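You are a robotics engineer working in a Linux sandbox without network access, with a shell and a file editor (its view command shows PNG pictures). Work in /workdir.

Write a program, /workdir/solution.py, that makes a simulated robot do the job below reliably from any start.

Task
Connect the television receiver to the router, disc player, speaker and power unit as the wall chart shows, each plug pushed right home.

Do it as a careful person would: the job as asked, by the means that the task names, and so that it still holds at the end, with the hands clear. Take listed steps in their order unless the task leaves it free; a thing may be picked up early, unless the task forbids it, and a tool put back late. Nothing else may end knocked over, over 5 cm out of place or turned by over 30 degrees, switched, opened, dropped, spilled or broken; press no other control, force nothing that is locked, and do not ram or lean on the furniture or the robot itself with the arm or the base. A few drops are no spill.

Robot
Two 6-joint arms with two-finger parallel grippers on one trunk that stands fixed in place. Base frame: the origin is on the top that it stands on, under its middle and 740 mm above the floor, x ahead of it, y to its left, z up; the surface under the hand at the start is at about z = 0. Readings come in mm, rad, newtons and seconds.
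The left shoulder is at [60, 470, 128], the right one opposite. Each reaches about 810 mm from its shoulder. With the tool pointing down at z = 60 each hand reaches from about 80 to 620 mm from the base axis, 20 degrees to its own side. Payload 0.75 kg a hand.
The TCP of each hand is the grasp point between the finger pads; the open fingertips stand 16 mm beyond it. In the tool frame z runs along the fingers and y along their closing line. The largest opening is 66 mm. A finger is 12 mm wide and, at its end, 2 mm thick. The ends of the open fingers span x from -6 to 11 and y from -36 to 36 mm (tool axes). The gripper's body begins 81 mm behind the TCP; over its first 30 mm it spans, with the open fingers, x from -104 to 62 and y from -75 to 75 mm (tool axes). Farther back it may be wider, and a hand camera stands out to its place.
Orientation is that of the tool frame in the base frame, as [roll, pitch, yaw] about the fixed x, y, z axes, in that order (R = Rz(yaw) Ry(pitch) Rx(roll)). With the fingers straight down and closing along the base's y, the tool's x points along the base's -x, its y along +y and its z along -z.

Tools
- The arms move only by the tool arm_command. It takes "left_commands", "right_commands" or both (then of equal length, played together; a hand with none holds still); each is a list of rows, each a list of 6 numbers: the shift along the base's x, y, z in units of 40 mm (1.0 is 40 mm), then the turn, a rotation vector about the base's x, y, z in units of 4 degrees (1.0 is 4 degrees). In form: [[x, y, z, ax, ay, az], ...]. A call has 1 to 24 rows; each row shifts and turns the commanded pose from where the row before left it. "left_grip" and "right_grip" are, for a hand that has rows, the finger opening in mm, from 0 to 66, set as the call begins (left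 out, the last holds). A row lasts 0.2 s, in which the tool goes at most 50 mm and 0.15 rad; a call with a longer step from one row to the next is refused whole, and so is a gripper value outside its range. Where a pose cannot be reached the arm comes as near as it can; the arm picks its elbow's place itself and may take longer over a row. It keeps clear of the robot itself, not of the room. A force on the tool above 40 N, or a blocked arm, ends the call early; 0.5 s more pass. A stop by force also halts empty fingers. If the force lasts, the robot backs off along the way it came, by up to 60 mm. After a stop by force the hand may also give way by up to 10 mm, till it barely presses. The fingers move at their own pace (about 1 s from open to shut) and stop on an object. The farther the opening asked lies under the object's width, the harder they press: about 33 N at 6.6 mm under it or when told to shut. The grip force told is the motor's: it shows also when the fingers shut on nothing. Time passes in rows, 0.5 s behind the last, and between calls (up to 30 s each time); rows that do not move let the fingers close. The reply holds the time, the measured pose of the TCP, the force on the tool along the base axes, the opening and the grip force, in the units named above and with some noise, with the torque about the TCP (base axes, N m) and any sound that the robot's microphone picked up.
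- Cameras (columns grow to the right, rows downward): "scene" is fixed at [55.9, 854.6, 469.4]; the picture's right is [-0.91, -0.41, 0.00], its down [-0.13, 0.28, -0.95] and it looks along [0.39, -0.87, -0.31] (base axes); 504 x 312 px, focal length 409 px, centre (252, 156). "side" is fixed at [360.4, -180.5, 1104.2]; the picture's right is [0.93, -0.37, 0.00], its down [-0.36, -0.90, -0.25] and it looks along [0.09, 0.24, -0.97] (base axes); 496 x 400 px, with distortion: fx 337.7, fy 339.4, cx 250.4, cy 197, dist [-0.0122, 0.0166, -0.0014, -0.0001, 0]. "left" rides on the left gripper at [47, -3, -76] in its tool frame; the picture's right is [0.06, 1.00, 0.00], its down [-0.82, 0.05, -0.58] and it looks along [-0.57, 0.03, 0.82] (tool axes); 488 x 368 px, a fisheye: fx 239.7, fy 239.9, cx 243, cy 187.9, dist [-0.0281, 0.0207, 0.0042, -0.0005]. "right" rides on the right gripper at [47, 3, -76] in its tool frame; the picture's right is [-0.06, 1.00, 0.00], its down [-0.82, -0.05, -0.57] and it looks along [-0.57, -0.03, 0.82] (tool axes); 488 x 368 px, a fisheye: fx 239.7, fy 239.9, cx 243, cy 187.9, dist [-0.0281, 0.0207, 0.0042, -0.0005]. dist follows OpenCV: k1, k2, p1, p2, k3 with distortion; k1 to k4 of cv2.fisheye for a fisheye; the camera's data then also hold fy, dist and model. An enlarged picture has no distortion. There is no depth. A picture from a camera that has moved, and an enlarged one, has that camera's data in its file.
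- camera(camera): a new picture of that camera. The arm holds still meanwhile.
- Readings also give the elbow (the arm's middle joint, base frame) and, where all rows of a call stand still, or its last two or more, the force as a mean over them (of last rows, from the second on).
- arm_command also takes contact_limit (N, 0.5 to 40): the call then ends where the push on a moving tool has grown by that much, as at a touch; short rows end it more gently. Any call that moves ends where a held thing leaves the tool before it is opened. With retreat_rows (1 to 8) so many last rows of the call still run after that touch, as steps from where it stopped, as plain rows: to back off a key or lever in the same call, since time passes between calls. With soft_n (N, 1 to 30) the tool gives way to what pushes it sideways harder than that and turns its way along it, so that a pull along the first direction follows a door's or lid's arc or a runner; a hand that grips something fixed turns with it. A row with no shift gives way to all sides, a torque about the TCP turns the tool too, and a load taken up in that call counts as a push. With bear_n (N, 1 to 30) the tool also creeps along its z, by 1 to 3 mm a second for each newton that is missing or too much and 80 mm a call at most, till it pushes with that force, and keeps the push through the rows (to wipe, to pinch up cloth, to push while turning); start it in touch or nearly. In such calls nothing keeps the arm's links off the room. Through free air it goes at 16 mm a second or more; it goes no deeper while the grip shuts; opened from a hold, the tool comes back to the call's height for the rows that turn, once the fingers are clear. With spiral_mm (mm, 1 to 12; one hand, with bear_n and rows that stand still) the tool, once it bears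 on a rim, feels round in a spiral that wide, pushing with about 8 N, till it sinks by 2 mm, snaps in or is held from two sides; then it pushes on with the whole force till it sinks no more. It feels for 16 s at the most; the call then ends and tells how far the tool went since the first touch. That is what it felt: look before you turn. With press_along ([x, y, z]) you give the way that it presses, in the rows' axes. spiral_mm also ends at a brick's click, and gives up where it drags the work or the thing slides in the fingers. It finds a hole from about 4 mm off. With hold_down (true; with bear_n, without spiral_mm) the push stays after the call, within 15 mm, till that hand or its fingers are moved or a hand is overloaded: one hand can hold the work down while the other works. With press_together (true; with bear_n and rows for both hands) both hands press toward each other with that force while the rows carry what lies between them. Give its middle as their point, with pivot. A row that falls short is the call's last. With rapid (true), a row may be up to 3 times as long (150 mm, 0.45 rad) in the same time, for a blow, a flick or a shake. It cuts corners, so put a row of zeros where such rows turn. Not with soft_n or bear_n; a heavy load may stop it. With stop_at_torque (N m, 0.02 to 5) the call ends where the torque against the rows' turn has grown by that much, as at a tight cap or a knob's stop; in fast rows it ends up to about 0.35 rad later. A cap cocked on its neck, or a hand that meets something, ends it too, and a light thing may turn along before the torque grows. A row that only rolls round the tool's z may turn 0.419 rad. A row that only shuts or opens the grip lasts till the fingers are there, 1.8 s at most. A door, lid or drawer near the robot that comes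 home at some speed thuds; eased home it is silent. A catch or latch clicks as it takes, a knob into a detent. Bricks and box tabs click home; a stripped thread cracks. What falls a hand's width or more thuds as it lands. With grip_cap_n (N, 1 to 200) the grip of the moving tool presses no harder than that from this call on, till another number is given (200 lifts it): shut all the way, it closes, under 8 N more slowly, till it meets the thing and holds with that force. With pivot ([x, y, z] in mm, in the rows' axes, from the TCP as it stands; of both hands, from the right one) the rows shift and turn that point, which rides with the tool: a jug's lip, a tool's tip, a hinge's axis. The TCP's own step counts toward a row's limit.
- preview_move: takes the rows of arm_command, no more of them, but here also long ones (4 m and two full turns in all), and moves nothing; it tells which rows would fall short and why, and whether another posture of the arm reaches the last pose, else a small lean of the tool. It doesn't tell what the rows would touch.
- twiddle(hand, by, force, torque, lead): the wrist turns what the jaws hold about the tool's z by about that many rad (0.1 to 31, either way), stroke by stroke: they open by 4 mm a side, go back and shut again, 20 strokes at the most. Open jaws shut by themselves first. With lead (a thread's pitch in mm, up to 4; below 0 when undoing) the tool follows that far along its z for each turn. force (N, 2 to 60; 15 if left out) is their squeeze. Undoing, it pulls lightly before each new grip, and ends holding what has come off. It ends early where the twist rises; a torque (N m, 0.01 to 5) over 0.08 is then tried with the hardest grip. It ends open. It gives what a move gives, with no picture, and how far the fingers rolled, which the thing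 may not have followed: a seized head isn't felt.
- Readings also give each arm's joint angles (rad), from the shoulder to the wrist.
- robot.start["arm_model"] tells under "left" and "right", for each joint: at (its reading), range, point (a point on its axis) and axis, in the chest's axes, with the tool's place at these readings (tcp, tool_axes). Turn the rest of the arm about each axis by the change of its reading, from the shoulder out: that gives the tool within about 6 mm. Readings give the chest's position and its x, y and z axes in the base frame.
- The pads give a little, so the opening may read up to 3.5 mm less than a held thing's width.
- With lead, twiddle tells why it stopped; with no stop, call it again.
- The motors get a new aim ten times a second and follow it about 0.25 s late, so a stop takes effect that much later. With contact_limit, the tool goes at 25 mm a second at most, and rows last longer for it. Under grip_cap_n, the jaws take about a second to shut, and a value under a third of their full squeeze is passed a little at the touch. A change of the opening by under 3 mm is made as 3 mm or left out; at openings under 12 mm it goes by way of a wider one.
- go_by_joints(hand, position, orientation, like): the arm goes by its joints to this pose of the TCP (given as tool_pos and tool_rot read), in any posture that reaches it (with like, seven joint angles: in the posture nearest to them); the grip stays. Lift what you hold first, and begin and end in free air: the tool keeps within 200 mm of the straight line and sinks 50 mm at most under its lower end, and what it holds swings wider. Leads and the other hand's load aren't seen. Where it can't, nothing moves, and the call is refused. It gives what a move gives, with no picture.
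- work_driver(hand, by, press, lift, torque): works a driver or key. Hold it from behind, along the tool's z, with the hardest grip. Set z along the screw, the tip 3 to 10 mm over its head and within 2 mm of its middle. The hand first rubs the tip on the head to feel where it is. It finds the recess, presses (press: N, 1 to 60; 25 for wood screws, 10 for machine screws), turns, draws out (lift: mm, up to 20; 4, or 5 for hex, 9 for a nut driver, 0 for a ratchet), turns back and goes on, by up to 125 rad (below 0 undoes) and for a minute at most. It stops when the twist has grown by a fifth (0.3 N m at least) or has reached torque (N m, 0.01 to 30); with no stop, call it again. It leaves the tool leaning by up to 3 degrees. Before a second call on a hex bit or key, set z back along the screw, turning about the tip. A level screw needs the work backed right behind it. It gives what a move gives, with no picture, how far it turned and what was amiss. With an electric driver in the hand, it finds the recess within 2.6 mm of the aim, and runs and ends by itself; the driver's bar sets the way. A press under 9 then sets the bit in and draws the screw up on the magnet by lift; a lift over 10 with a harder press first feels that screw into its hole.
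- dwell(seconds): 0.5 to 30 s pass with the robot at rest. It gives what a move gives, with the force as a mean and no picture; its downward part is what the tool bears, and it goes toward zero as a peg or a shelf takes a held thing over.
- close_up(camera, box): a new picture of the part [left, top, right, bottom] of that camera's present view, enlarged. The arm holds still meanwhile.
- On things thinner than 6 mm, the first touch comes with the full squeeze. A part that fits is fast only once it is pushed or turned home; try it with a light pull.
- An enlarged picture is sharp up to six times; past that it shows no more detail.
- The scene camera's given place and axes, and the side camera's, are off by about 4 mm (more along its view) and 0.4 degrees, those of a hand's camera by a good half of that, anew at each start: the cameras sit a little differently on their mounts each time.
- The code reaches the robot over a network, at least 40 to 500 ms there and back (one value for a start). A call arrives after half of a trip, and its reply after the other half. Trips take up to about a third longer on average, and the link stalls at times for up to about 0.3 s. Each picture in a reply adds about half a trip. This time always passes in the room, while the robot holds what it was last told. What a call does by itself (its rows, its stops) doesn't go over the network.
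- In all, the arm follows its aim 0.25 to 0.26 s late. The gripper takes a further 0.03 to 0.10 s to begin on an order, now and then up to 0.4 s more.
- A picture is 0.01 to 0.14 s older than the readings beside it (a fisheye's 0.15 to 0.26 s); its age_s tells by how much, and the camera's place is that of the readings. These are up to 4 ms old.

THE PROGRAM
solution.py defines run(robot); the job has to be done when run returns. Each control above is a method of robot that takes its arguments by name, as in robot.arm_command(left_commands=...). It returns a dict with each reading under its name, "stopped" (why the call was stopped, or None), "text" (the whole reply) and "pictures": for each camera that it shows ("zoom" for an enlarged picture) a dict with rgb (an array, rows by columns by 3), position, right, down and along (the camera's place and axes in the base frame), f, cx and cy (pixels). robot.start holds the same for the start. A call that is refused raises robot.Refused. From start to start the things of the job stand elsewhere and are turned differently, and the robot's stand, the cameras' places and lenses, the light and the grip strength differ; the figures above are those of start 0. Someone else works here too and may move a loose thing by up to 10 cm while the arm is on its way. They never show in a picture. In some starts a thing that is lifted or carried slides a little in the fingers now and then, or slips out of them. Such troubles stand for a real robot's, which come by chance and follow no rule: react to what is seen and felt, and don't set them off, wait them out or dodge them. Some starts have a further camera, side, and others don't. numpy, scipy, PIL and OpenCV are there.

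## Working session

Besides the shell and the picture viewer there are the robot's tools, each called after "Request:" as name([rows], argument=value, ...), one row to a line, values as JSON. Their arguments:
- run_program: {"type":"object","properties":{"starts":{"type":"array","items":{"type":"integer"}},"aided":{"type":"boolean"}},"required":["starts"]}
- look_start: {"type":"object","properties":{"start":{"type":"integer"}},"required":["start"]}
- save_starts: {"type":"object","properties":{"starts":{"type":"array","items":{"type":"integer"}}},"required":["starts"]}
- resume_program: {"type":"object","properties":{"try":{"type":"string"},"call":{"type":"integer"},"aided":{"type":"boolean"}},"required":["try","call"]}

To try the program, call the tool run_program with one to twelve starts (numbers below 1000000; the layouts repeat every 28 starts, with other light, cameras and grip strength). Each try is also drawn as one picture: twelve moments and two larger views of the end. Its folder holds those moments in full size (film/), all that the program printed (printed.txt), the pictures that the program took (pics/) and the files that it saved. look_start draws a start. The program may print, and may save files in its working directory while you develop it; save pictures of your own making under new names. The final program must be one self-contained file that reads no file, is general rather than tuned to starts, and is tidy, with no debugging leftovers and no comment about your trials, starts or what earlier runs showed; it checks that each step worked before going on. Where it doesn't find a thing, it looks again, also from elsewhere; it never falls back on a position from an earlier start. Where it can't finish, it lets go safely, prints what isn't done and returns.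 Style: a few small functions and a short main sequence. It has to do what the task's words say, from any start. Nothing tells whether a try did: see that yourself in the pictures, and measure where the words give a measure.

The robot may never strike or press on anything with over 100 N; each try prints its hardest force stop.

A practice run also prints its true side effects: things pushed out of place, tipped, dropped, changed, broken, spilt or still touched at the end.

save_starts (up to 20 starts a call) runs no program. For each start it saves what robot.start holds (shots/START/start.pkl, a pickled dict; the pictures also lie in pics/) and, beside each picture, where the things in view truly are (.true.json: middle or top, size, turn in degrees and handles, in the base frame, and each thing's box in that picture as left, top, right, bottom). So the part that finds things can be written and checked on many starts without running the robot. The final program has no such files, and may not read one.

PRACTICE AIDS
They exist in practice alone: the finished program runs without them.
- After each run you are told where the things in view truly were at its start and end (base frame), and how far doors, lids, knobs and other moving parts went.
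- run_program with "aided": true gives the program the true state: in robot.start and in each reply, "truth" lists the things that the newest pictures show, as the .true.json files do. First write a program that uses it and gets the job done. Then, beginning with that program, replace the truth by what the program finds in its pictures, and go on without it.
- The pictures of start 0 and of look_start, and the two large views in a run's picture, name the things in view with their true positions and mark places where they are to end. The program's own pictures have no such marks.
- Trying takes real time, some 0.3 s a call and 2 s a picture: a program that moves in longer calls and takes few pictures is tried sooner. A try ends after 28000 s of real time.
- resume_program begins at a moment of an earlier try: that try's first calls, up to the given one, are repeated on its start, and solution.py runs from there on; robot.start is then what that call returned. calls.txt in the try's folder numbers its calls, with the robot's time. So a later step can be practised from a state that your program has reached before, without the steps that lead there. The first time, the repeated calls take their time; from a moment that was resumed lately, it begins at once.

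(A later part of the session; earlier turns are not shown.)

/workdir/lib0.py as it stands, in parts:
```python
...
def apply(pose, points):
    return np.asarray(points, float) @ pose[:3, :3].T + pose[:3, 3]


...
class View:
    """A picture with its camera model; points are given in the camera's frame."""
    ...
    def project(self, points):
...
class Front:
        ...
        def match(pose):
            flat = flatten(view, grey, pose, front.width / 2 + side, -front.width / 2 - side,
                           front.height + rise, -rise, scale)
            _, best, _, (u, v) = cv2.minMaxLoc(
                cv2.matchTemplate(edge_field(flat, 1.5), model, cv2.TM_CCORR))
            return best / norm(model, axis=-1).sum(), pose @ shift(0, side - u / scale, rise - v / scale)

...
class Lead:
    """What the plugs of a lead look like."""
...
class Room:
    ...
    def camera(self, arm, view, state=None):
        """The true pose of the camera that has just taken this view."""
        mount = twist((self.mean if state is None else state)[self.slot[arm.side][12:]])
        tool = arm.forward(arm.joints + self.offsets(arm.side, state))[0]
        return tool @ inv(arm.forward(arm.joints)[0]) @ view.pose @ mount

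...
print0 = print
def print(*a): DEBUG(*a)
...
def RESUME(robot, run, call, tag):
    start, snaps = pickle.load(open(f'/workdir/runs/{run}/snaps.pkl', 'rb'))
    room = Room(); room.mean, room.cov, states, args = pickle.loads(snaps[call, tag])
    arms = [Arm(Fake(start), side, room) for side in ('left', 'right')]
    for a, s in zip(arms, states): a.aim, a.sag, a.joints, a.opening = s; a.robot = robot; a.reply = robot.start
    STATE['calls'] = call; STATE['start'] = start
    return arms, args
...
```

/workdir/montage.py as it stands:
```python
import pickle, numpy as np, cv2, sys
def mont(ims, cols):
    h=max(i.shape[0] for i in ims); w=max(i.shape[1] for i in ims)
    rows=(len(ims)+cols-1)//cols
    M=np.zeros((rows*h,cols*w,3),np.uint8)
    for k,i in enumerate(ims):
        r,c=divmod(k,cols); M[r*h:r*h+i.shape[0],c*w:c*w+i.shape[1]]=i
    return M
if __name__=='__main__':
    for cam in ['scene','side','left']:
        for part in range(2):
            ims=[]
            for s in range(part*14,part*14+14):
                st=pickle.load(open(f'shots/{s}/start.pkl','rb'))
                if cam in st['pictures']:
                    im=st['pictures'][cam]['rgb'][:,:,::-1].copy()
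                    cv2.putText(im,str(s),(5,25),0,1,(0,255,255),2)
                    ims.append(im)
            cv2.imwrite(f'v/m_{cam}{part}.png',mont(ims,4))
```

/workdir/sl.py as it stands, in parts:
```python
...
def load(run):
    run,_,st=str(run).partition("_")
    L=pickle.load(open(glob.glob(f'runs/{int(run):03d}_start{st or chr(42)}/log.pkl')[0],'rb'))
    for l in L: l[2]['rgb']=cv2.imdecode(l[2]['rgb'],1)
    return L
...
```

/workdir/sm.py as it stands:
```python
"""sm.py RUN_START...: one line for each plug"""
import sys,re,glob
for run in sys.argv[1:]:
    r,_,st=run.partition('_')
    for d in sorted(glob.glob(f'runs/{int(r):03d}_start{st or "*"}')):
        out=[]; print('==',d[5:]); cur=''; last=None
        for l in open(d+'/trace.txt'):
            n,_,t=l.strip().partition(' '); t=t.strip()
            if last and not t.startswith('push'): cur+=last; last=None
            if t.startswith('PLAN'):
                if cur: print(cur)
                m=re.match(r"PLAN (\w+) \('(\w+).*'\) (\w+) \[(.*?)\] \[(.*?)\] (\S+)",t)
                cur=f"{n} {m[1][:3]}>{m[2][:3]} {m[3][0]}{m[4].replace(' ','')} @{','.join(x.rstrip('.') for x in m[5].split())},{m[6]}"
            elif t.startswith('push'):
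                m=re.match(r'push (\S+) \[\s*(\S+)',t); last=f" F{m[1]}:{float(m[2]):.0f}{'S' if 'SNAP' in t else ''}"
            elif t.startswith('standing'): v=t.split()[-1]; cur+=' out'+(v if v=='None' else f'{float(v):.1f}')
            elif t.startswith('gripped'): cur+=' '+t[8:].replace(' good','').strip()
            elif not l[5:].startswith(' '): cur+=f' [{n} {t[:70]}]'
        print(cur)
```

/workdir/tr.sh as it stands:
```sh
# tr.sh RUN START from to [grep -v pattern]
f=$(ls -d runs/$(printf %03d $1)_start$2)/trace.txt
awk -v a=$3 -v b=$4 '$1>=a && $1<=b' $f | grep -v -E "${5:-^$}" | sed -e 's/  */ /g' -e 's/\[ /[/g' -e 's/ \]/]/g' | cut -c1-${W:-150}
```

Request:
run_program(starts=[52,80,62,95,10,11])

```text
start 52: the program ran to its end; ended at 1289 s after 759 calls; force stops 4, the hardest at 61 N; side effects: none; picture: runs/041_start52/film.png
truly, at the start (base frame, mm): network lead middle [290.0, 25.0, 4.0]; network plug middle [397.0, 93.0, 7.0], turned -82.0 degrees; network plug middle [412.0, -10.0, 7.0], turned -82.0 degrees; video lead middle [195.0, 52.0, 3.0]; video plug middle [298.0, 125.0, 6.0], turned -79.0 degrees; video plug middle [317.0, 22.0, 6.0], turned -79.0 degrees; audio lead middle [177.0, -202.0, 3.0]; audio plug middle [285.0, -135.0, 6.0], turned -83.0 degrees; audio plug middle [299.0, -239.0, 6.0], turned -83.0 degrees; power lead middle [306.0, -103.0, 5.0]; power plug middle [430.0, -115.0, 7.0], turned -120.0 degrees; power plug middle [377.0, -205.0, 7.0], turned -120.0 degrees; speaker middle [574.0, -292.0, 85.0], turned -90.0 degrees; disc player middle [574.0, 138.0, 43.0], turned -90.0 degrees; receiver middle [574.0, -95.0, 45.0], turned -90.0 degrees; router middle [574.0, 262.0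, 80.0], turned -90.0 degrees
truly, at the end (base frame, mm): network lead middle [388.0, 140.0, 22.0]; network plug middle [486.0, 261.0, 45.0], turned -90.0 degrees; network plug middle [486.0, 18.0, 45.0], turned -90.0 degrees; video lead middle [378.0, 17.0, 21.0]; video plug middle [484.0, 98.0, 45.0], turned -90.0 degrees; video plug middle [484.0, -73.0, 45.0], turned -90.0 degrees; audio lead middle [377.0, -205.0, 23.0]; audio plug middle [487.0, -118.0, 45.0], turned -90.0 degrees; audio plug middle [487.0, -292.0, 45.0], turned -90.0 degrees; power lead middle [378.0, -295.0, 23.0]; power plug middle [485.0, -208.0, 45.0], turned -90.0 degrees; power plug middle [484.0, -382.0, 45.0], turned -90.0 degrees; copper-ended battery middle [295.0, 375.0, 13.0], turned -90.0 degrees; copper-ended battery middle [340.0, 375.0, 13.0], turned -90.0 degrees; battery rest middle [355.0, 375.0, 9.0], turned -90.0 degrees; battery lid middle [405.0, 375.0, 18.0], turned -90.0 degrees
troubles 4 relays 8 calls 759 cpu 55

start 80: the program ran to its end; ended at 1298 s after 748 calls; force stops 13, the hardest at 54 N; side effects: none; picture: runs/041_start80/film.png
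truly, at the start (base frame, mm): network lead middle [290.0, 25.0, 4.0]; network plug middle [397.0, 93.0, 7.0], turned -82.0 degrees; network plug middle [412.0, -10.0, 7.0], turned -82.0 degrees; video lead middle [195.0, 52.0, 3.0]; video plug middle [298.0, 125.0, 6.0], turned -79.0 degrees; video plug middle [317.0, 22.0, 6.0], turned -79.0 degrees; audio lead middle [177.0, -202.0, 3.0]; audio plug middle [285.0, -135.0, 6.0], turned -83.0 degrees; audio plug middle [299.0, -239.0, 6.0], turned -83.0 degrees; power lead middle [306.0, -103.0, 5.0]; power plug middle [430.0, -115.0, 7.0], turned -120.0 degrees; power plug middle [377.0, -205.0, 7.0], turned -120.0 degrees; speaker middle [574.0, -292.0, 85.0], turned -90.0 degrees; disc player middle [574.0, 138.0, 43.0], turned -90.0 degrees; router middle [574.0, 262.0, 80.0], turned -90.0 degrees; power unit middle [574.0, -382.0, 45.0], turned -90.0 degrees
truly, at the end (base frame, mm): network lead middle [387.0, 140.0, 22.0]; network plug middle [486.0, 261.0, 45.0], turned -90.0 degrees; network plug middle [485.0, 18.0, 45.0], turned -92.0 degrees; video lead middle [377.0, 17.0, 22.0]; video plug middle [484.0, 98.0, 45.0], turned -90.0 degrees; video plug middle [484.0, -73.0, 45.0], turned -90.0 degrees; audio lead middle [140.0, -265.0, 3.0]; audio plug middle [259.0, -241.0, 6.0], turned -99.0 degrees; audio plug middle [252.0, -290.0, 6.0], turned -80.0 degrees; power lead middle [378.0, -296.0, 23.0]; power plug middle [484.0, -208.0, 45.0], turned -90.0 degrees; power plug middle [485.0, -382.0, 45.0], turned -90.0 degrees; copper-ended battery middle [340.0, 375.0, 13.0], turned -90.0 degrees; battery rest middle [355.0, 375.0, 9.0], turned -90.0 degrees; battery lid middle [405.0, 375.0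, 18.0], turned -90.0 degrees; handset back shell middle [253.0, 560.0, 10.0], turned -90.0 degrees
not done: the audio plug isn't home in AUDIO OUT of the receiver
not done: the audio plug isn't home in AUDIO IN of the speaker
troubles 13 relays 2 calls 748 cpu 64

start 62: the program ran to its end; ended at 855 s after 519 calls; force stops 0; side effects: none; picture: runs/041_start62/film.png
truly, at the start (base frame, mm): network lead middle [230.0, 104.0, 3.0]; network plug middle [357.0, 94.0, 7.0], turned -118.0 degrees; network plug middle [306.0, 4.0, 7.0], turned -118.0 degrees; video lead middle [149.0, 152.0, 4.0]; video plug middle [270.0, 185.0, 6.0], turned -101.0 degrees; video plug middle [252.0, 82.0, 6.0], turned -98.0 degrees; audio lead middle [259.0, -314.0, 3.0]; audio plug middle [366.0, -245.0, 6.0], turned -81.0 degrees; audio plug middle [383.0, -347.0, 6.0], turned -81.0 degrees; power lead middle [289.0, -31.0, 3.0]; power plug middle [405.0, 17.0, 7.0], turned -92.0 degrees; power plug middle [401.0, -87.0, 7.0], turned -92.0 degrees; speaker middle [524.0, -242.0, 85.0], turned -90.0 degrees; disc player middle [524.0, 188.0, 43.0], turned -90.0 degrees; receiver middle [524.0, -45.0, 45.0], turned -90.0 degrees; router middle [524.0, 319.0, 80.0], turned -88.0 degrees
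truly, at the end (base frame, mm): network lead middle [338.0, 191.0, 22.0]; network plug middle [435.0, 316.0, 45.0], turned -88.0 degrees; network plug middle [436.0, 68.0, 45.0], turned -90.0 degrees; video lead middle [326.0, 63.0, 22.0]; video plug middle [433.0, 147.0, 45.0], turned -89.0 degrees; video plug middle [434.0, -22.0, 45.0], turned -90.0 degrees; audio lead middle [327.0, -155.0, 23.0]; audio plug middle [437.0, -67.0, 45.0], turned -90.0 degrees; audio plug middle [436.0, -241.0, 45.0], turned -90.0 degrees; power lead middle [327.0, -243.0, 23.0]; power plug middle [435.0, -157.0, 45.0], turned -90.0 degrees; power plug middle [434.0, -332.0, 46.0], turned -90.0 degrees; copper-ended battery middle [290.0, 425.0, 13.0], turned -90.0 degrees; copper-ended battery middle [245.0, 425.0, 13.0], turned -90.0 degrees; battery lid middle [355.0, 425.0, 18.0], turned -90.0 degrees; battery rest middle [305.0, 425.0, 9.0], turned -90.0 degrees
troubles 1 relays 2 calls 519 cpu 38

start 95: the program ran to its end; ended at 985 s after 552 calls; force stops 0; side effects: none; picture: runs/041_start95/film.png
truly, at the start (base frame, mm): network lead middle [214.0, 60.0, 3.0]; network plug middle [340.0, 68.0, 7.0], turned -111.0 degrees; network plug middle [304.0, -29.0, 7.0], turned -111.0 degrees; video lead middle [215.0, 254.0, 3.0]; video plug middle [322.0, 320.0, 6.0], turned -83.0 degrees; video plug middle [334.0, 217.0, 6.0], turned -83.0 degrees; audio lead middle [322.0, -241.0, 3.0]; audio plug middle [411.0, -150.0, 6.0], turned -69.0 degrees; audio plug middle [449.0, -247.0, 6.0], turned -69.0 degrees; power lead middle [321.0, 18.0, 7.0]; power plug middle [424.0, 76.0, 7.0], turned -81.0 degrees; power plug middle [440.0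, -27.0, 7.0], turned -81.0 degrees; speaker middle [574.0, -192.0, 85.0], turned -90.0 degrees; receiver middle [574.0, 5.0, 45.0], turned -90.0 degrees; power unit middle [574.0, -282.0, 45.0], turned -90.0 degrees; disc player middle [574.0, 238.0, 43.0], turned -90.0 degrees
truly, at the end (base frame, mm): network lead middle [389.0, 245.0, 21.0]; network plug middle [485.0, 370.0, 44.0], turned -92.0 degrees; network plug middle [485.0, 118.0, 45.0], turned -92.0 degrees; video lead middle [376.0, 113.0, 22.0]; video plug middle [484.0, 197.0, 45.0], turned -90.0 degrees; video plug middle [484.0, 27.0, 45.0], turned -90.0 degrees; audio lead middle [377.0, -106.0, 23.0]; audio plug middle [487.0, -18.0, 45.0], turned -89.0 degrees; audio plug middle [486.0, -192.0, 45.0], turned -90.0 degrees; power lead middle [380.0, -186.0, 23.0]; power plug middle [485.0, -108.0, 45.0], turned -90.0 degrees; power plug middle [484.0, -282.0, 46.0], turned -91.0 degrees; copper-ended battery middle [295.0, 475.0, 13.0], turned -90.0 degrees; copper-ended battery middle [340.0, 475.0, 13.0], turned -90.0 degrees; battery rest middle [355.0, 475.0, 9.0], turned -90.0 degrees; battery lid middle [405.0, 475.0, 18.0], turned -90.0 degrees
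troubles 0 relays 2 calls 552 cpu 40

start 10: the program ran to its end; ended at 1006 s after 590 calls; force stops 0; side effects: none; picture: runs/041_start10/film.png
truly, at the start (base frame, mm): network lead middle [305.0, 141.0, 3.0]; network plug middle [413.0, 206.0, 7.0], turned -82.0 degrees; network plug middle [427.0, 103.0, 7.0], turned -81.0 degrees; video lead middle [278.0, 286.0, 3.0]; video plug middle [382.0, 355.0, 6.0], turned -81.0 degrees; video plug middle [398.0, 252.0, 6.0], turned -81.0 degrees; audio lead middle [221.0, -59.0, 3.0]; audio plug middle [346.0, -40.0, 6.0], turned -106.0 degrees; audio plug middle [320.0, -138.0, 6.0], turned -105.0 degrees; power lead middle [245.0, 57.0, 4.0]; power plug middle [357.0, 119.0, 7.0], turned -80.0 degrees; power plug middle [361.0, 19.0, 7.0], turned -88.0 degrees; speaker middle [574.0, -192.0, 85.0], turned -90.0 degrees; receiver middle [574.0, 5.0, 45.0], turned -90.0 degrees; disc player middle [574.0, 238.0, 43.0], turned -90.0 degrees; power unit middle [561.0, -287.0, 45.0], turned -91.0 degrees
truly, at the end (base frame, mm): network lead middle [387.0, 239.0, 22.0]; network plug middle [484.0, 363.0, 45.0], turned -87.0 degrees; network plug middle [486.0, 118.0, 45.0], turned -91.0 degrees; video lead middle [377.0, 113.0, 22.0]; video plug middle [484.0, 197.0, 45.0], turned -90.0 degrees; video plug middle [484.0, 28.0, 44.0], turned -90.0 degrees; audio lead middle [377.0, -105.0, 23.0]; audio plug middle [487.0, -17.0, 45.0], turned -90.0 degrees; audio plug middle [486.0, -192.0, 45.0], turned -90.0 degrees; power lead middle [379.0, -197.0, 22.0]; power plug middle [485.0, -107.0, 45.0], turned -90.0 degrees; power plug middle [485.0, -289.0, 45.0], turned -90.0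 degrees; copper-ended battery middle [295.0, 475.0, 13.0], turned -90.0 degrees; copper-ended battery middle [340.0, 475.0, 13.0], turned -90.0 degrees; battery rest middle [355.0, 475.0, 9.0], turned -90.0 degrees; battery lid middle [405.0, 475.0, 18.0], turned -90.0 degrees
troubles 0 relays 2 calls 590 cpu 40

start 11: the program ran to its end; ended at 849 s after 533 calls; force stops 0; side effects: none; picture: runs/041_start11/film.png
truly, at the start (base frame, mm): network lead middle [214.0, 60.0, 3.0]; network plug middle [340.0, 68.0, 7.0], turned -111.0 degrees; network plug middle [304.0, -29.0, 7.0], turned -111.0 degrees; video lead middle [215.0, 254.0, 3.0]; video plug middle [322.0, 320.0, 6.0], turned -83.0 degrees; video plug middle [334.0, 217.0, 6.0], turned -83.0 degrees; audio lead middle [322.0, -241.0, 3.0]; audio plug middle [411.0, -150.0, 6.0], turned -69.0 degrees; audio plug middle [449.0, -247.0, 6.0], turned -69.0 degrees; power lead middle [321.0, 18.0, 7.0]; power plug middle [424.0, 76.0, 7.0], turned -81.0 degrees; power plug middle [440.0, -27.0, 7.0], turned -81.0 degrees; disc player middle [574.0, 238.0, 43.0], turned -90.0 degrees; router middle [550.0, 368.0, 80.0], turned -92.0 degrees; speaker middle [574.0, -192.0, 85.0], turned -90.0 degrees; receiver middle [574.0, 5.0, 45.0], turned -90.0 degrees
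truly, at the end (base frame, mm): network lead middle [379.0, 240.0, 21.0]; network plug middle [462.0, 370.0, 45.0], turned -92.0 degrees; network plug middle [486.0, 118.0, 45.0], turned -91.0 degrees; video lead middle [377.0, 114.0, 22.0]; video plug middle [484.0, 198.0, 45.0], turned -90.0 degrees; video plug middle [484.0, 27.0, 45.0], turned -90.0 degrees; audio lead middle [377.0, -105.0, 23.0]; audio plug middle [487.0, -18.0, 45.0], turned -90.0 degrees; audio plug middle [487.0, -192.0, 45.0], turned -90.0 degrees; power lead middle [380.0, -187.0, 22.0]; power plug middle [485.0, -108.0, 45.0], turned -90.0 degrees; power plug middle [484.0, -284.0, 45.0], turned -90.0 degrees; copper-ended battery middle [295.0, 475.0, 13.0], turned -90.0 degrees; copper-ended battery middle [340.0, 475.0, 13.0], turned -90.0 degrees; battery rest middle [355.0, 475.0, 9.0], turned -90.0 degrees; battery lid middle [405.0, 475.0, 18.0], turned -90.0 degrees
troubles 0 relays 2 calls 533 cpu 39
```

```bash
cd /workdir; python sm.py 41_52 41_80 41_62 | cut -c1-330; grep -h refused runs/041_start*/trace.txt | cut -c1-170 | head
```

```text
== 041_start52
82 net>rec l40 @371,119,33 12.7 F7:6 F21:12S out0.2
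131 net>rou l40 @378,187,37 12.7 F9:8 F6:11S out0.5
182 pow>pow r40 @361,-214,-1 11.8 F9:11S out0.4
222 pow>rec r20,0 @393,-142,51 11.8 [233 relay power reach]
244 pow>rec r20,0 @377,-210,39 11.8 [255 relay power reach]
266 pow>rec r40 @370,-290,25 11.8 F9:5 F3:9S out0.3
317 vid>rec l20,0 @248,213,18 19.0 [328 relay video reach]
341 vid>dis l40 @250,265,37 18.7 F9:4 F15:9S out-0.2
388 vid>rec r20,180 @314,-6,-60 18.7 [400 relay video reach]
411 vid>rec r40 @306,-78,-51 19.0 F9:5 F15:9S out0.3
459 aud>spe r40 @249,-303,3 [469 ! stopped in row 2 (right hand): the force on the tool passed its limi] [469 trouble: the right arm stopped in row 2 (right hand): the force on the]
480 aud>spe r40 @250,-306,3 [490 ! stopped in row 2 (right hand): the force on the tool passed its limi] [490 trouble: the right arm stopped in row 2 (right hand): the force on the]
503 aud>spe r0,0 @251,-309,2 10.8 [514 relay audio reach]
525 aud>spe r20,0 @302,-355,1 11.0 [536 relay audio reach]
547 aud>spe r40 @272,-276,15 [557 ! stopped in row 1 (right hand): the force on the tool passed its limi] [557 trouble: the right arm stopped in row 1 (right hand): the force on the]
568 aud>spe r40 @274,-281,14 [578 ! stopped in row 2 (right hand): the force on the tool passed its limi] [578 trouble: the right arm stopped in row 2 (right hand): the force on the]
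591 aud>spe r0,0 @275,-286,14 10.8 [602 relay audio reach]
613 aud>spe r20,0 @273,-357,-1 10.8 [624 relay audio reach]
635 aud>spe r40 @274,-277,15 10.6 COVERED F9:10 F12:14S out-0.2
687 aud>rec r40 @259,-181,75 10.8 F9:8 F15:14S out-0.2 out0.5 out-0.1 out0.1 out-0.1 out0.7 out2.1 out0.1 out0.8
== 041_start80
82 net>rec l40 @390,73,16 12.8 F9:7 F9:10S out1.3
128 net>rou l40 @375,202,42 12.8 F9:9 F6:12S out0.2
177 pow>pow r40 @376,-203,3 [187 ! stopped in row 1 (right hand): the force on the tool passed its limi] [187 trouble: the right arm stopped in row 1 (right hand): the force on the]
199 pow>pow r40 @377,-202,4 11.8 F9:11S out-0.4
239 pow>rec r40 @396,-134,54 11.8 F9:6 F12:9S out0.2
293 vid>rec l20,0 @258,190,8 18.8 [304 relay video reach]
317 vid>dis l40 @257,281,40 18.8 F9:5 F15:10S out0.1
368 vid>rec r20,180 @317,-1,-59 18.8 [380 relay video reach]
392 vid>rec r40 @316,-71,-50 19.0 F9:4 F12:9S out0.3
439 aud>spe r40 @267,-284,10 [448 ! stopped in row 5 (right hand): the force on the tool passed its limi] [448 trouble: the right arm stopped in row 5 (right hand): the force on the]
459 aud>spe r40 @267,-284,9 [468 ! stopped in row 5 (right hand): the force on the tool passed its limi] [468 trouble: the right arm stopped in row 5 (right hand): the force on the]
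480 aud>spe r45 @266,-284,10 [489 ! stopped in row 5 (right hand): the force on the tool passed its limi] [489 trouble: the right arm stopped in row 5 (right hand): the force on the]
501 aud>spe r45 @266,-284,9 [510 ! stopped in row 5 (right hand): the force on the tool passed its limi] [510 trouble: the right arm stopped in row 5 (right hand): the force on the] out-0.2 out0.6 out0.4 out1.4 out0.2 out0.4
545 aud>spe r40 @266,-285,9 [554 ! stopped in row 5 (right hand): the force on the tool passed its limi] [554 trouble: the right arm stopped in row 5 (right hand): the force on the]
565 aud>spe r40 @266,-285,9 [574 ! stopped in row 5 (right hand): the force on the tool passed its limi] [574 trouble: the right arm stopped in row 5 (right hand): the force on the]
586 aud>spe r45 @265,-285,10 [595 ! stopped in row 5 (right hand): the force on the tool passed its limi] [595 trouble: the right arm stopped in row 5 (right hand): the force on the]
607 aud>spe r45 @265,-285,9 [616 ! stopped in row 5 (right hand): the force on the tool passed its limi] [616 trouble: the right arm stopped in row 5 (right hand): the force on the] out-0.2 out0.5 out0.2 out2.2 out0.4 out0.2
651 aud>spe r40 @265,-285,9 [660 ! stopped in row 5 (right hand): the force on the tool passed its limi] [660 trouble: the right arm stopped in row 5 (right hand): the force on the]
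671 aud>spe r40 @265,-285,9 [680 ! stopped in row 5 (right hand): the force on the tool passed its limi] [680 trouble: the right arm stopped in row 5 (right hand): the force on the]
692 aud>spe r45 @265,-285,9 [701 ! stopped in row 5 (right hand): the force on the tool passed its limi] [701 trouble: the right arm stopped in row 5 (right hand): the force on the]
713 aud>spe r45 @265,-285,9 [722 ! stopped in row 5 (right hand): the force on the tool passed its limi] [722 trouble: the right arm stopped in row 5 (right hand): the force on the] out-0.1 out0.3 out0.3 out1.4 out0.2 out0.4 [748 not done: the audio plug isn't home in AUDIO OUT of the receiver] [748 not done: the audio plug isn'
== 041_start62
73 net>rec l40 @335,-96,-33 13.0 F9:7 F18:12S out-0.3
122 net>rou l40 @380,97,-21 13.0 F9:8 F3:11S out0.8
168 pow>rec r40 @323,-154,-18 11.5 F9:6 F12:10S out-0.4
214 pow>pow r40 @345,-224,-6 11.5 F9:11S out0.6 [254 ! left hand out of reach, approached as far as the arm can: row 10 (ro] [254 trouble: the left arm fell short]
265 vid>rec l20,0 @198,194,7 18.7 [276 relay video reach]
287 vid>dis l40 @192,288,36 18.7 F9:4 F15:9S out0.6
333 vid>rec l27 @257,31,-59 18.7 F9:4 F12:8S out1.0
381 aud>rec r20,0 @202,-234,-11 10.8 [392 relay audio reach]
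403 aud>spe r40 @200,-292,-12 10.8 F9:9 F12:14S out0.8
452 aud>rec r27 @250,-124,59 11.2 F7:8 F12:13S out0.1 out-0.1 out0.5 out-0.2 out0.2 out1.2 out0.8 out0.7 out0.6
 501   refused right (40,) every row is in reach
 589   refused right (40,) every row is in reach
```

```bash
cd /workdir; W=220 sh tr.sh 41 80 436 470 "obs|spot"; W=220 sh tr.sh 41 52 456 526 "obs|spot|gaps";  W=250 sh tr.sh 41 62 245 256 "obs|spot"; sed -n '446,449p' runs/041_start80/calls.txt | cut -c1-400
```

```text
 437 plug share 0.79 [1.2 -0. -0.4 -0.1 0.9 0.3] 
 438 plug share 0.84 [-0.1 -0.4 -0.6 -0.6 0.6 -0.5] 
 439 PLAN audio ('speaker', 'AUDIO IN') right [40] [267. -284.] 10 237
 442 plug share 0.70 [2.8 -0.3 -0.7 0.3 -1.6 0.5] 
 442 gaps [[18, 18], [18, 18], [18, 18], [18, 18], [18, 18], [18, 18]] ahead [18. 0.]
 448 ! stopped in row 5 (right hand): the force on the tool passed its limit at 41 N (the readings are from after the stop); the commanded pose is now the measured one
 448 trouble: the right arm stopped in row 5 (right hand): the force on the tool passed its limit at 41 N (the readings are from after the stop); the commanded pose is now the measured one
 457 plug share 0.78 [2. 0.8 -0.6 0.1 0.4 0.4] 
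 458 plug share 0.82 [2.8 -0.2 -0.7 -0.4 0.6 -0.5] 
 459 PLAN audio ('speaker', 'AUDIO IN') right [40] [267. -284.] 9 236
 462 plug share 0.70 [2.2 -0.4 -0.3 -0.4 -1.4 0.6] 
 462 gaps [[18, 18], [18, 18], [18, 18], [18, 18], [18, 18], [18, 18]] ahead [18. 0.]
 468 ! stopped in row 5 (right hand): the force on the tool passed its limit at 54 N (the readings are from after the stop); the commanded pose is now the measured one
 468 trouble: the right arm stopped in row 5 (right hand): the force on the tool passed its limit at 54 N (the readings are from after the stop); the commanded pose is now the measured one
 457 plug share 0.83 [0.6 0.3 -0.1 -0.5 1.7 0.5] 
 458 plug share 0.83 [0.4 1. -0.3 -0.3 1.9 2.6] 
 459 PLAN audio ('speaker', 'AUDIO IN') right [40] [249. -303.] 3 251
 462 plug share 0.74 [1.1 -2.5 -0.7 -1. -2.8 1.] 
 468 down [0.8 0.1 -2.5 -0.3 -0.1 0.] [-17.9, -6.6, 25.4]
 469 ! stopped in row 2 (right hand): the force on the tool passed its limit at 49 N (the readings are from after the stop); the commanded pose is now the measured one
 469 trouble: the right arm stopped in row 2 (right hand): the force on the tool passed its limit at 49 N (the readings are from after the stop); the commanded pose is now the measured one
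 478 plug share 0.83 [0.5 0. -0. -0.3 1.8 0.5] 
 479 plug share 0.84 [0.8 1. -0.2 0.2 1.8 3.3] 
 480 PLAN audio ('speaker', 'AUDIO IN') right [40] [250. -306.] 3 251
 483 plug share 0.72 [1.1 -2.3 -0.8 -0.3 -2.9 1.1] 
 489 down [1.1 -0.7 -3. 0. -0.1 0.] [-19.7, -9.2, 27.2]
 490 ! stopped in row 2 (right hand): the force on the tool passed its limit at 55 N (the readings are from after the stop); the commanded pose is now the measured one
 490 trouble: the right arm stopped in row 2 (right hand): the force on the tool passed its limit at 55 N (the readings are from after the stop); the commanded pose is now the measured one
 499 plug share 0.84 [0.5 -0.2 -0.2 -0.3 1.5 0.5] 
 500 plug share 0.84 [0.8 0. -0.2 0.3 1.9 2.5] 
 501 refused right (40,) every row is in reach
 503 PLAN audio ('speaker', 'AUDIO IN') right [0, 0] [251. -309.] 2 251
 506 plug share 0.82 [-0.2 -1.3 -1. 1.1 -0.5 0.9] 
 512 down [0.1 -0.2 -0.4 0.1 -0. 0.] [-0.1, 0.3, 3.5]
 513 gripped 10.8 good 
 514 relay audio reach
 515 laid at [303. -357.]
 523 plug share 0.84 [1.3 -1.3 -0.1 -0.3 2. -4.2] 
 524 plug share 0.81 [-0.6 -0.7 -0.4 -0.8 0.5 0.9] 
 525 PLAN audio ('speaker', 'AUDIO IN') right [20, 0] [302. -355.] 1 247
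 248 plug share 0.72 [-0.6 -0.6 0. -0.2 2.5 -0.] 
 248 standing out 0.614196272561685
 253 bend video [13.5 -38.4 0. 0. 0. 47.4] 203.0
 254 ! left hand out of reach, approached as far as the arm can: row 10 (row 10: the arm would meet the robot's body; short by 15.0 mm and 0.07 rad)
 254 trouble: the left arm fell short
446 818.1 s arm_command
447 819.8 s arm_command
448 821.5 s arm_command
449 823.3 s arm_command
```

```bash
cd /workdir; python sl.py 41_80 436 470 plug; ls runs/041_start80/film | head -30; grep -h -E "down" runs/041_start80/trace.txt runs/041_start52/trace.txt | sed -e 's/  */ /g' | cut -c1-120
```

```text
00_0s.png
01_40s.png
02_89s.png
03_136s.png
04_222s.png
05_311s.png
06_474s.png
07_651s.png
08_803s.png
09_940s.png
10_1157s.png
11_1298s.png
 91 down [ 1.1 2.6 -0.9 -0.5 -0. 0.5] [-3.9, 7.2, 3.8]
 137 down [-0.4 0.4 0.4 0. 0. 0. ] [0.2, -0.7, 2.1]
 186 down [ 1.4 1.2 -6.1 -0.3 -0.4 -0.4] [-20.2, -14.2, 23.2]
 208 down [ 0.3 2.9 -5.8 -0.6 -0.2 -0.4] [-15.4, -9.3, 15.6]
 248 down [-1.5 -1. -4.1 0.3 -0.5 0.3] [-10.8, -10.4, 11.3]
 302 down [-0.4 -0.1 -0.1 -0.1 0.2 -0.3] [-1.9, -0.2, 6.3]
 326 down [ 0.1 -0.3 -2.2 0.2 -0.3 0. ] [-4.6, -3.4, 10.8]
 378 down [-0.3 -1. -3.1 0.1 -0.3 0.1] [-4.6, -8.6, 5.1]
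 401 down [-0.3 0.2 -5. -0.8 0.2 0. ] [2.3, 11.3, -0.1]
 91 down [-0.1 -0.1 -0.5 0.1 0. 0. ] [0.6, -1.3, 2.9]
 140 down [-0.2 0.4 0.9 -0.1 0.1 -0.1] [0.4, -1.1, 2.6]
 191 down [ 0.3 0.1 -2.4 -0. 0.2 -0.1] [-7.8, -6.5, 8.2]
 231 down [-0.2 0.1 0.8 0. -0.3 0.1] [-4.0, -4.4, 2.0]
 253 down [ 0. -0.4 0.2 0.1 0.1 -0.1] [-3.3, -2.9, 0.6]
 275 down [-0. 0.9 -1.9 -0.2 -0.1 0.4] [-14.9, -10.3, 16.6]
 326 down [-0.1 0.7 -0. -0.2 -0.1 -0.1] [0.6, -0.7, 2.3]
 350 down [-0.4 0. -0.1 -0.1 -0.1 -0.1] [-2.0, -2.2, 4.6]
 398 down [-0. -0.4 -0.3 0.1 -0.4 0.3] [-2.2, -3.8, 0.5]
 420 down [ 0.3 -0.5 -2.5 0. 0.3 0.2] [1.6, 12.0, -2.1]
 468 down [ 0.8 0.1 -2.5 -0.3 -0.1 0. ] [-17.9, -6.6, 25.4]
 489 down [ 1.1 -0.7 -3. 0. -0.1 0. ] [-19.7, -9.2, 27.2]
 512 down [ 0.1 -0.2 -0.4 0.1 -0. 0. ] [-0.1, 0.3, 3.5]
 534 down [ 0.7 -0.8 0.2 0.2 0.2 -0.1] [-3.2, -0.9, 5.5]
 556 down [ 0.2 1. -2.8 -0.4 -0.1 0.6] [-16.6, -12.4, 21.3]
 577 down [-0. 0.8 -2.5 -0.2 -0.3 -0.1] [-14.6, -10.5, 15.9]
 600 down [ 1.3 -0.2 0.4 0.1 0.5 -0.1] [-0.6, -0.3, 2.2]
 622 down [-0.6 0.8 -0.7 -0.2 0. -0.2] [-0.8, 0.8, 3.3]
 644 down [-0.5 0.2 -2.3 -0.2 -0.2 0.4] [-17.0, -13.6, 18.7]
 696 down [ 0.1 -2.2 -3.1 0.3 -0.1 0.7] [-11.0, -17.9, 17.7]
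```

View /workdir/v/a.png

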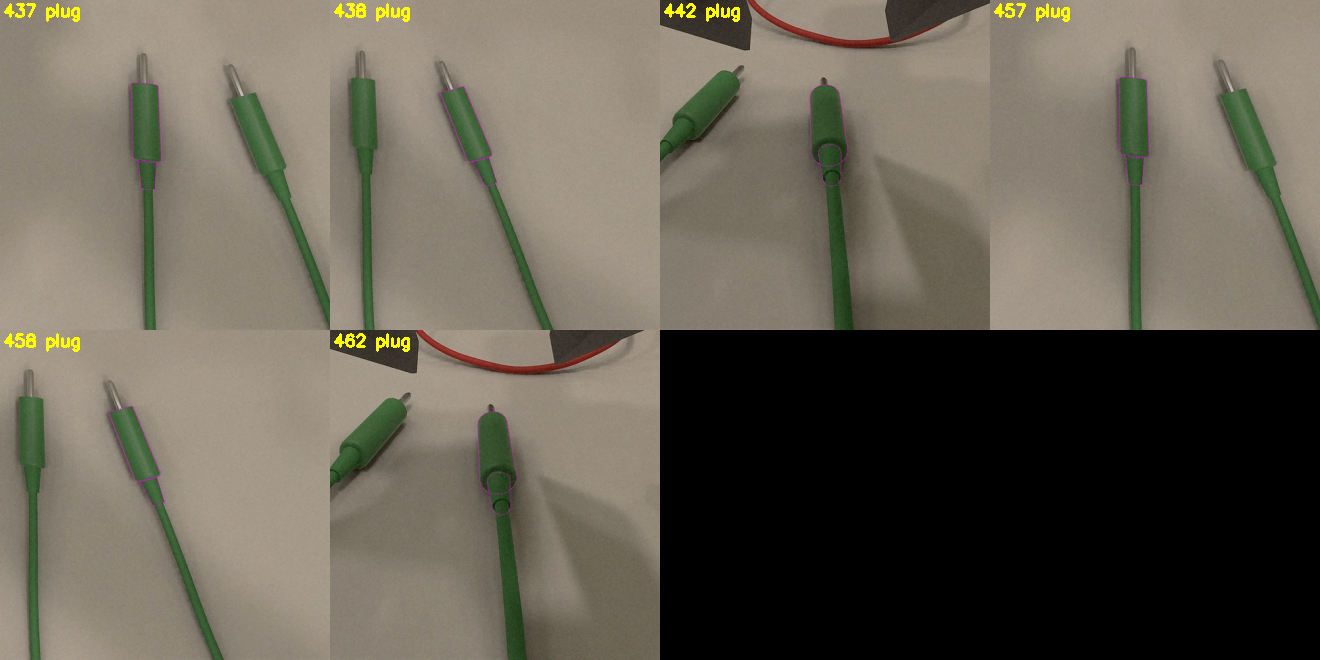

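```bash
cd /workdir; cat > dn.py <<'EOF'
import sys,glob,re
import numpy as np
def nums(s): return [float(x) for x in re.findall(r'-?\d+\.?\d*',s)]
rows=[]
for r in sys.argv[1:]:
  for d in sorted(glob.glob(f'runs/{int(r):03d}_start*')):
    cur=None
    for l in open(d+'/trace.txt'):
        t=l[5:].strip()
        if t.startswith('PLAN'):
            m=re.match(r"PLAN (\w+) \('(\w+).*'\) (\w+) \[(.*?)\] \[(.*?)\] (\S+)",t); cur=dict(d=d[5:].replace('start',''),n=m[1][:3],arm=m[3][0],lean=m[4],at=nums(m[5]),h=m[6])
        elif cur and t.startswith('plug share') and 'fit' not in cur: cur['fit']=nums(t)[1:7]
        elif cur and t.startswith('down'): cur['down']=nums(t)
        elif cur and t.startswith('held') and 'down' in cur: cur['held']=nums(t)[1:7]; rows.append(cur); cur=None
for c in sorted(rows,key=lambda c:(c['arm'],c['n'],c['down'][2])):
    if c['lean']=='40' and c['n'] in('aud','pow','vid'): print(c['d'],c['arm'],c['n'],c['at'],c['h'],'fit',c['fit'][0],c['fit'][2],'dn',c['down'][2],'fz',c['down'][8],'held',c['held'][0],c['held'][2],c['held'][4])
EOF
python dn.py 38 41
```

```text
038_8 l vid [250.0, 343.0] 36 fit 2.0 -1.6 dn -4.4 fz 24.7 held -0.8 1.6 -0.1
041_10 l vid [244.0, 316.0] 30 fit 3.2 -0.8 dn -3.8 fz 17.2 held -0.7 0.8 0.7
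041_11 l vid [248.0, 319.0] 31 fit 1.9 -0.7 dn -3.0 fz 16.3 held -0.9 0.5 1.0
038_35 l vid [245.0, 339.0] 37 fit 3.4 0.8 dn -2.2 fz 10.5 held -1.1 0.2 0.8
041_80 l vid [257.0, 281.0] 40 fit 2.1 0.0 dn -2.2 fz 10.8 held -0.3 1.0 0.2
038_67 l vid [244.0, 348.0] 40 fit 0.4 0.3 dn -2.0 fz 16.5 held 0.3 -0.2 0.5
038_34 l vid [213.0, 282.0] 31 fit -0.6 0.3 dn -1.4 fz 10.5 held -0.1 0.2 -0.1
041_95 l vid [246.0, 318.0] 30 fit 0.4 1.4 dn -1.3 fz 6.9 held -0.6 0.1 0.2
041_62 l vid [192.0, 288.0] 36 fit 0.7 0.3 dn -1.2 fz 9.0 held -1.0 0.9 0.6
038_52 l vid [252.0, 261.0] 36 fit 0.8 0.8 dn -0.4 fz 5.8 held -0.6 0.7 0.6
041_52 l vid [250.0, 265.0] 37 fit 0.8 0.9 dn -0.1 fz 4.6 held -0.5 0.4 0.5
038_67 r aud [274.0, -300.0] -26 fit 5.5 -0.3 dn -5.7 fz 22.0 held -0.2 0.2 -0.1
038_34 r aud [218.0, -313.0] -16 fit 6.0 -0.3 dn -4.1 fz 20.0 held 0.2 0.7 -0.3
041_10 r aud [254.0, -303.0] -27 fit 2.2 -1.3 dn -3.5 fz 15.5 held -0.1 0.3 -0.2
041_52 r aud [259.0, -181.0] 75 fit -1.5 -2.3 dn -3.1 fz 17.7 held 1.3 1.2 0.2
038_8 r aud [264.0, -287.0] -21 fit 0.5 -0.7 dn -2.7 fz 17.8 held -0.3 0.1 0.5
041_62 r aud [200.0, -292.0] -12 fit 4.3 -0.7 dn -2.7 fz 16.8 held 0.4 0.7 0.3
041_95 r aud [259.0, -289.0] -23 fit 2.1 -0.6 dn -2.4 fz 15.8 held -0.2 0.0 0.6
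041_52 r aud [274.0, -277.0] 15 fit 0.6 -1.2 dn -2.3 fz 18.7 held -0.4 0.8 -0.5
041_11 r aud [253.0, -306.0] -28 fit 2.0 0.2 dn -1.7 fz 12.9 held -0.1 0.8 -0.2
038_35 r aud [243.0, -347.0] -40 fit -2.8 -0.4 dn -1.6 fz 9.3 held -1.1 0.2 -0.1
038_67 r pow [389.0, -97.0] 7 fit 7.4 -0.9 dn -6.3 fz 12.3 held -0.6 0.4 0.6
038_34 r pow [361.0, -209.0] -2 fit 6.0 -2.3 dn -6.0 fz 17.9 held -0.5 0.6 -0.1
041_80 r pow [377.0, -202.0] 4 fit 6.6 -1.1 dn -5.8 fz 15.6 held -1.7 -1.1 1.2
038_67 r pow [383.0, -200.0] -9 fit 5.3 -0.7 dn -5.6 fz 13.7 held -0.1 -0.2 0.7
038_34 r pow [342.0, -116.0] 5 fit 4.3 -0.5 dn -4.5 fz 12.1 held -0.1 0.6 -0.3
041_80 r pow [396.0, -134.0] 54 fit 5.2 -0.7 dn -4.1 fz 11.3 held -0.3 -0.1 1.0
041_10 r pow [390.0, -205.0] -17 fit 1.8 -1.2 dn -3.6 fz 9.1 held -0.0 0.4 0.4
041_62 r pow [345.0, -224.0] -6 fit 1.6 -0.7 dn -3.5 fz 15.6 held -0.9 -0.1 0.3
041_11 r pow [380.0, -207.0] -21 fit 1.3 -1.5 dn -3.3 fz 9.4 held 0.0 0.0 0.5
041_95 r pow [375.0, -205.0] -22 fit 0.6 -0.9 dn -3.0 fz 7.3 held -0.5 -0.2 0.7
041_95 r pow [382.0, -114.0] 1 fit 0.8 -1.3 dn -2.8 fz 6.0 held 0.6 0.6 0.1
038_52 r pow [358.0, -212.0] 4 fit -0.4 -2.4 dn -2.6 fz 12.8 held -0.1 2.2 -3.5
041_11 r pow [376.0, -109.0] 4 fit 2.5 -3.1 dn -2.5 fz 6.5 held -1.2 0.7 -1.0
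041_62 r pow [323.0, -154.0] -18 fit 2.0 -0.8 dn -2.5 fz 7.5 held -0.1 0.0 0.8
041_52 r pow [361.0, -214.0] -1 fit 1.4 -1.9 dn -2.4 fz 8.2 held -1.2 -0.1 0.4
038_35 r pow [397.0, -207.0] -15 fit -2.4 -1.4 dn -2.3 fz 6.8 held -0.9 -0.2 0.7
041_52 r pow [370.0, -290.0] 25 fit -0.6 -1.4 dn -1.9 fz 16.6 held 0.3 0.4 -0.6
038_8 r pow [378.0, -109.0] -5 fit 3.2 -0.5 dn -1.8 fz 5.5 held -0.7 -0.5 0.7
038_8 r pow [389.0, -204.0] -20 fit 0.9 -0.8 dn -1.6 fz 1.0 held 0.1 0.3 0.8
038_35 r pow [387.0, -116.0] -6 fit -2.8 -1.1 dn -1.4 fz 2.8 held -0.8 -0.7 0.4
038_52 r pow [338.0, -197.0] 7 fit -0.3 -0.9 dn -0.8 fz 4.9 held -0.7 -0.6 -0.0
041_80 r vid [316.0, -71.0] -50 fit 7.1 -1.1 dn -5.0 fz -0.1 held -0.4 0.1 0.1
041_52 r vid [306.0, -78.0] -51 fit 1.6 -1.2 dn -2.5 fz -2.1 held 0.1 0.2 0.3
038_52 r vid [305.0, -77.0] -52 fit 1.3 -1.3 dn -2.0 fz -1.8 held -0.9 -0.2 0.2
```

```bash
cd /workdir; cat > dn2.py <<'EOF'
import sys,glob,re,pickle
from lib0 import *
print=print0
def nums(s): return [float(x) for x in re.findall(r'-?\d+\.?\d*',s)]
rows=[]
for r in sys.argv[1:]:
  for d in sorted(glob.glob(f'runs/{int(r):03d}_start*')):
    cur=None; snaps=pickle.load(open(d+'/snaps.pkl','rb'))[1]
    for l in open(d+'/trace.txt'):
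        t=l[5:].strip(); n=int(l[:4])
        if t.startswith('PLAN'):
            m=re.match(r"PLAN (\w+) \('(\w+).*'\) (\w+) \[(.*?)\] \[(.*?)\] (\S+)",t); cur=dict(d=d[5:].replace('start',''),n=m[1],arm=m[3][0],lean=m[4],at=nums(m[5]),h=m[6])
        elif cur and t.startswith('plug share') and 'fit' not in cur: cur['fit']=nums(t)[1:7]
        elif cur and t.startswith('down'): cur['down']=nums(t)
        elif cur and t.startswith('anchor') and 'down' in cur:
            held=pickle.loads(snaps[n,'push'])[3][2]; T=inv(held); cur['tcp']=T[:3,3]; cur['pitch']=np.degrees(np.arcsin(T[0,2]))
            cur['low']=apply(T,[5.9,0,15.25])[2]+Lead(cur['n']).height/2; rows.append(cur); cur=None
for c in sorted(rows,key=lambda c:(c['arm'],c['n'],c['down'][2])):
    if c['lean']=='40': print(c['d'],c['arm'],c['n'][:3],'fit',c['fit'][0],c['fit'][2],'dn',c['down'][2],'fz',c['down'][8],'tcp',c['tcp'].round(1),'pitch %.0f low %.1f'%(c['pitch'],c['low']))
EOF
python dn2.py 38 41 | awk 'NR%2==1'
```

```text
038_8 l net fit -0.7 0.7 dn -1.9 fz 4.9 tcp [-25.4  -0.9  11.6] pitch 40 low 2.6
041_80 l net fit -0.6 1.3 dn -0.9 fz 3.8 tcp [-24.1  -0.2  10.6] pitch 40 low 1.5
038_8 l net fit -1.6 -0.5 dn -0.5 fz 5.0 tcp [-22.3  -0.7  12.1] pitch 40 low 3.1
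038_52 l net fit -1.7 0.1 dn -0.4 fz 3.5 tcp [-23.1   0.8  10.8] pitch 40 low 1.7
038_34 l net fit -0.9 0.2 dn -0.2 fz 2.8 tcp [-22.7  -0.2  11.2] pitch 40 low 2.1
041_10 l net fit -0.0 1.0 dn -0.0 fz 3.8 tcp [-21.9   0.2  11.4] pitch 40 low 2.4
041_80 l net fit 0.7 1.5 dn 0.4 fz 2.1 tcp [-22.1   0.1  10.6] pitch 40 low 1.5
041_62 l net fit -3.9 -1.2 dn 0.5 fz 2.0 tcp [-23.4  -0.4   9.8] pitch 40 low 0.7
041_10 l net fit -2.2 0.2 dn 0.8 fz 2.0 tcp [-21.9  -0.5  11.4] pitch 40 low 2.4
041_62 l net fit -1.0 0.1 dn 0.9 fz 1.7 tcp [-21.1  -0.2  10.7] pitch 40 low 1.7
041_10 l vid fit 3.2 -0.8 dn -3.8 fz 17.2 tcp [-24.6  -0.1  13. ] pitch 40 low 3.5
038_35 l vid fit 3.4 0.8 dn -2.2 fz 10.5 tcp [-22.9  -0.   12.7] pitch 41 low 3.2
038_67 l vid fit 0.4 0.3 dn -2.0 fz 16.5 tcp [-24.4   0.   12.5] pitch 41 low 3.0
041_95 l vid fit 0.4 1.4 dn -1.3 fz 6.9 tcp [-22.9  -0.3  12.5] pitch 41 low 3.0
038_52 l vid fit 0.8 0.8 dn -0.4 fz 5.8 tcp [-22.8   0.9  10.8] pitch 41 low 1.3
038_67 r aud fit 5.5 -0.3 dn -5.7 fz 22.0 tcp [-26.1  -2.4  15.3] pitch 36 low 5.7
041_10 r aud fit 2.2 -1.3 dn -3.5 fz 15.5 tcp [-25.4   0.3  13.3] pitch 39 low 3.9
038_8 r aud fit 0.5 -0.7 dn -2.7 fz 17.8 tcp [-24.9   0.1  12.5] pitch 40 low 3.2
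041_95 r aud fit 2.1 -0.6 dn -2.4 fz 15.8 tcp [-24.4  -3.5  12.7] pitch 40 low 3.5
041_11 r aud fit 2.0 0.2 dn -1.7 fz 12.9 tcp [-23.2  -0.1  11.9] pitch 39 low 2.6
038_67 r pow fit 7.4 -0.9 dn -6.3 fz 12.3 tcp [-25.3  -2.6  15.1] pitch 40 low 6.2
041_80 r pow fit 6.6 -1.1 dn -5.8 fz 15.6 tcp [-25.3  -1.6  15.1] pitch 39 low 6.2
038_34 r pow fit 4.3 -0.5 dn -4.5 fz 12.1 tcp [-25.2  -2.6  13.6] pitch 40 low 4.8
041_10 r pow fit 1.8 -1.2 dn -3.6 fz 9.1 tcp [-25.4  -0.1  12.4] pitch 40 low 3.5
041_11 r pow fit 1.3 -1.5 dn -3.3 fz 9.4 tcp [-26.   -0.4  11.8] pitch 40 low 2.9
041_95 r pow fit 0.8 -1.3 dn -2.8 fz 6.0 tcp [-25.1  -2.3  12.2] pitch 39 low 3.2
041_62 r pow fit 2.0 -0.8 dn -2.5 fz 7.5 tcp [-24.5   0.   12.2] pitch 40 low 3.3
038_35 r pow fit -2.4 -1.4 dn -2.3 fz 6.8 tcp [-23.7   0.2  11.7] pitch 40 low 2.8
038_8 r pow fit 3.2 -0.5 dn -1.8 fz 5.5 tcp [-24.    0.4  12. ] pitch 40 low 3.2
038_35 r pow fit -2.8 -1.1 dn -1.4 fz 2.8 tcp [-23.6  -0.1  11.8] pitch 40 low 2.8
041_80 r vid fit 7.1 -1.1 dn -5.0 fz -0.1 tcp [-25.6  -2.1  15.3] pitch 41 low 5.8
038_52 r vid fit 1.3 -1.3 dn -2.0 fz -1.8 tcp [-23.2   0.2  13.1] pitch 40 low 3.6
```

```bash
cd /workdir; sed -n '460,471p' runs/041_start52/calls.txt; cp lib0.py solution.py; cat >> solution.py <<'EOF'

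def run(robot):
    def show(tag, r): print0(tag, r['right_tool_pos'], r['right_ft_force'], r['right_wrist_torque'], r['right_opening'], np.degrees(r['right_joint angles']).round(1), r['stopped'])
    show('start', robot.start)
    for cam in ('scene', 'right'):
        p = robot.camera(camera=cam)['pictures'][cam]
        if cam == 'scene':
            v = View(p); m = v.project(apply(inv(v.pose), np.array(robot.start['right_tool_pos']) + [-50, 0, 50]))
            robot.close_up(camera=cam, box=[int(m[0] - 50), int(m[1] - 40), int(m[0] + 50), int(m[1] + 40)])
    show('dwell', robot.dwell(seconds=1))
    for k in range(7): show('up', robot.arm_command(right_commands=[[0, 0, 0.05, 0, 0, 0], [0] * 6, [0] * 6]))
    for k in range(9): show('down', robot.arm_command(right_commands=[[0, 0, -0.05, 0, 0, 0], [0] * 6, [0] * 6]))
EOF
```

```text
460 827.2 s arm_command
461 829.0 s arm_command
462 829.2 s close_up
463 830.9 s arm_command
464 832.6 s arm_command
465 834.6 s arm_command
466 836.7 s arm_command
467 838.4 s arm_command
468 840.1 s arm_command
469 841.0 s arm_command
470 842.9 s arm_command
471 845.0 s arm_command
```

Request:
resume_program(try="041_start52", call=468)

```text
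start 52: the program crashed; ended at 841 s after 2 calls; force stops 0; side effects: none; picture: runs/042_start52/film.png
truly, at the start (base frame, mm): network lead middle [290.0, 25.0, 4.0]; network plug middle [397.0, 93.0, 7.0], turned -82.0 degrees; network plug middle [412.0, -10.0, 7.0], turned -82.0 degrees; video lead middle [195.0, 52.0, 3.0]; video plug middle [298.0, 125.0, 6.0], turned -79.0 degrees; video plug middle [317.0, 22.0, 6.0], turned -79.0 degrees; audio lead middle [177.0, -202.0, 3.0]; audio plug middle [285.0, -135.0, 6.0], turned -83.0 degrees; audio plug middle [299.0, -239.0, 6.0], turned -83.0 degrees; power lead middle [306.0, -103.0, 5.0]; power plug middle [430.0, -115.0, 7.0], turned -120.0 degrees; power plug middle [377.0, -205.0, 7.0], turned -120.0 degrees; speaker middle [574.0, -292.0, 85.0], turned -90.0 degrees; disc player middle [574.0, 138.0, 43.0], turned -90.0 degrees; receiver middle [574.0, -95.0, 45.0], turned -90.0 degrees; router middle [574.0, 262.0, 80.0], turned -90.0 degrees
truly, at the end (base frame, mm): network lead middle [388.0, 140.0, 22.0]; network plug middle [486.0, 261.0, 45.0], turned -90.0 degrees; network plug middle [486.0, 18.0, 45.0], turned -91.0 degrees; video lead middle [377.0, 17.0, 21.0]; video plug middle [484.0, 98.0, 45.0], turned -90.0 degrees; video plug middle [484.0, -72.0, 45.0], turned -90.0 degrees; audio lead middle [125.0, -261.0, 3.0]; audio plug middle [243.0, -230.0, 6.0], turned -99.0 degrees; audio plug middle [238.0, -304.0, 6.0], turned -86.0 degrees; power lead middle [378.0, -295.0, 23.0]; power plug middle [484.0, -207.0, 45.0], turned -90.0 degrees; power plug middle [484.0, -382.0, 45.0], turned -90.0 degrees; copper-ended battery middle [295.0, 375.0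, 13.0], turned -90.0 degrees; copper-ended battery middle [340.0, 375.0, 13.0], turned -90.0 degrees; battery rest middle [355.0, 375.0, 9.0], turned -90.0 degrees; battery lid middle [405.0, 375.0, 18.0], turned -90.0 degrees
start [226.0, -299.4, 19.4] [-17.0, -6.8, 24.1] [-0.62, 0.18, -0.54] 29.8 [ 77.1  -8.    0.  159.2 -73.5  40.3 135.8] None
Traceback (most recent call last):
  File "solution.py", line 1559, in run
    robot.close_up(camera=cam, box=[int(m[0] - 50), int(m[1] - 40), int(m[0] + 50), int(m[1] + 40)])
    ~~~~~~~~~~~~~~^^^^^^^^^^^^^^^^^^^^^^^^^^^^^^^^^^^^^^^^^^^^^^^^^^^^^^^^^^^^^^^^^^^^^^^^^^^^^^^^^^
Refused: 315 is not a number from 0 to 312
```

```bash
cd /workdir; python - <<'EOF'
s=open('solution.py').read()
s=s.replace("            robot.close_up(camera=cam, box=[int(m[0] - 50)","            m = np.clip(m, [50, 40], np.array(v.grey.shape[::-1]) - [50, 40]); robot.close_up(camera=cam, box=[int(m[0] - 50)")
open('solution.py','w').write(s)
EOF
```

```text
(no output)
```

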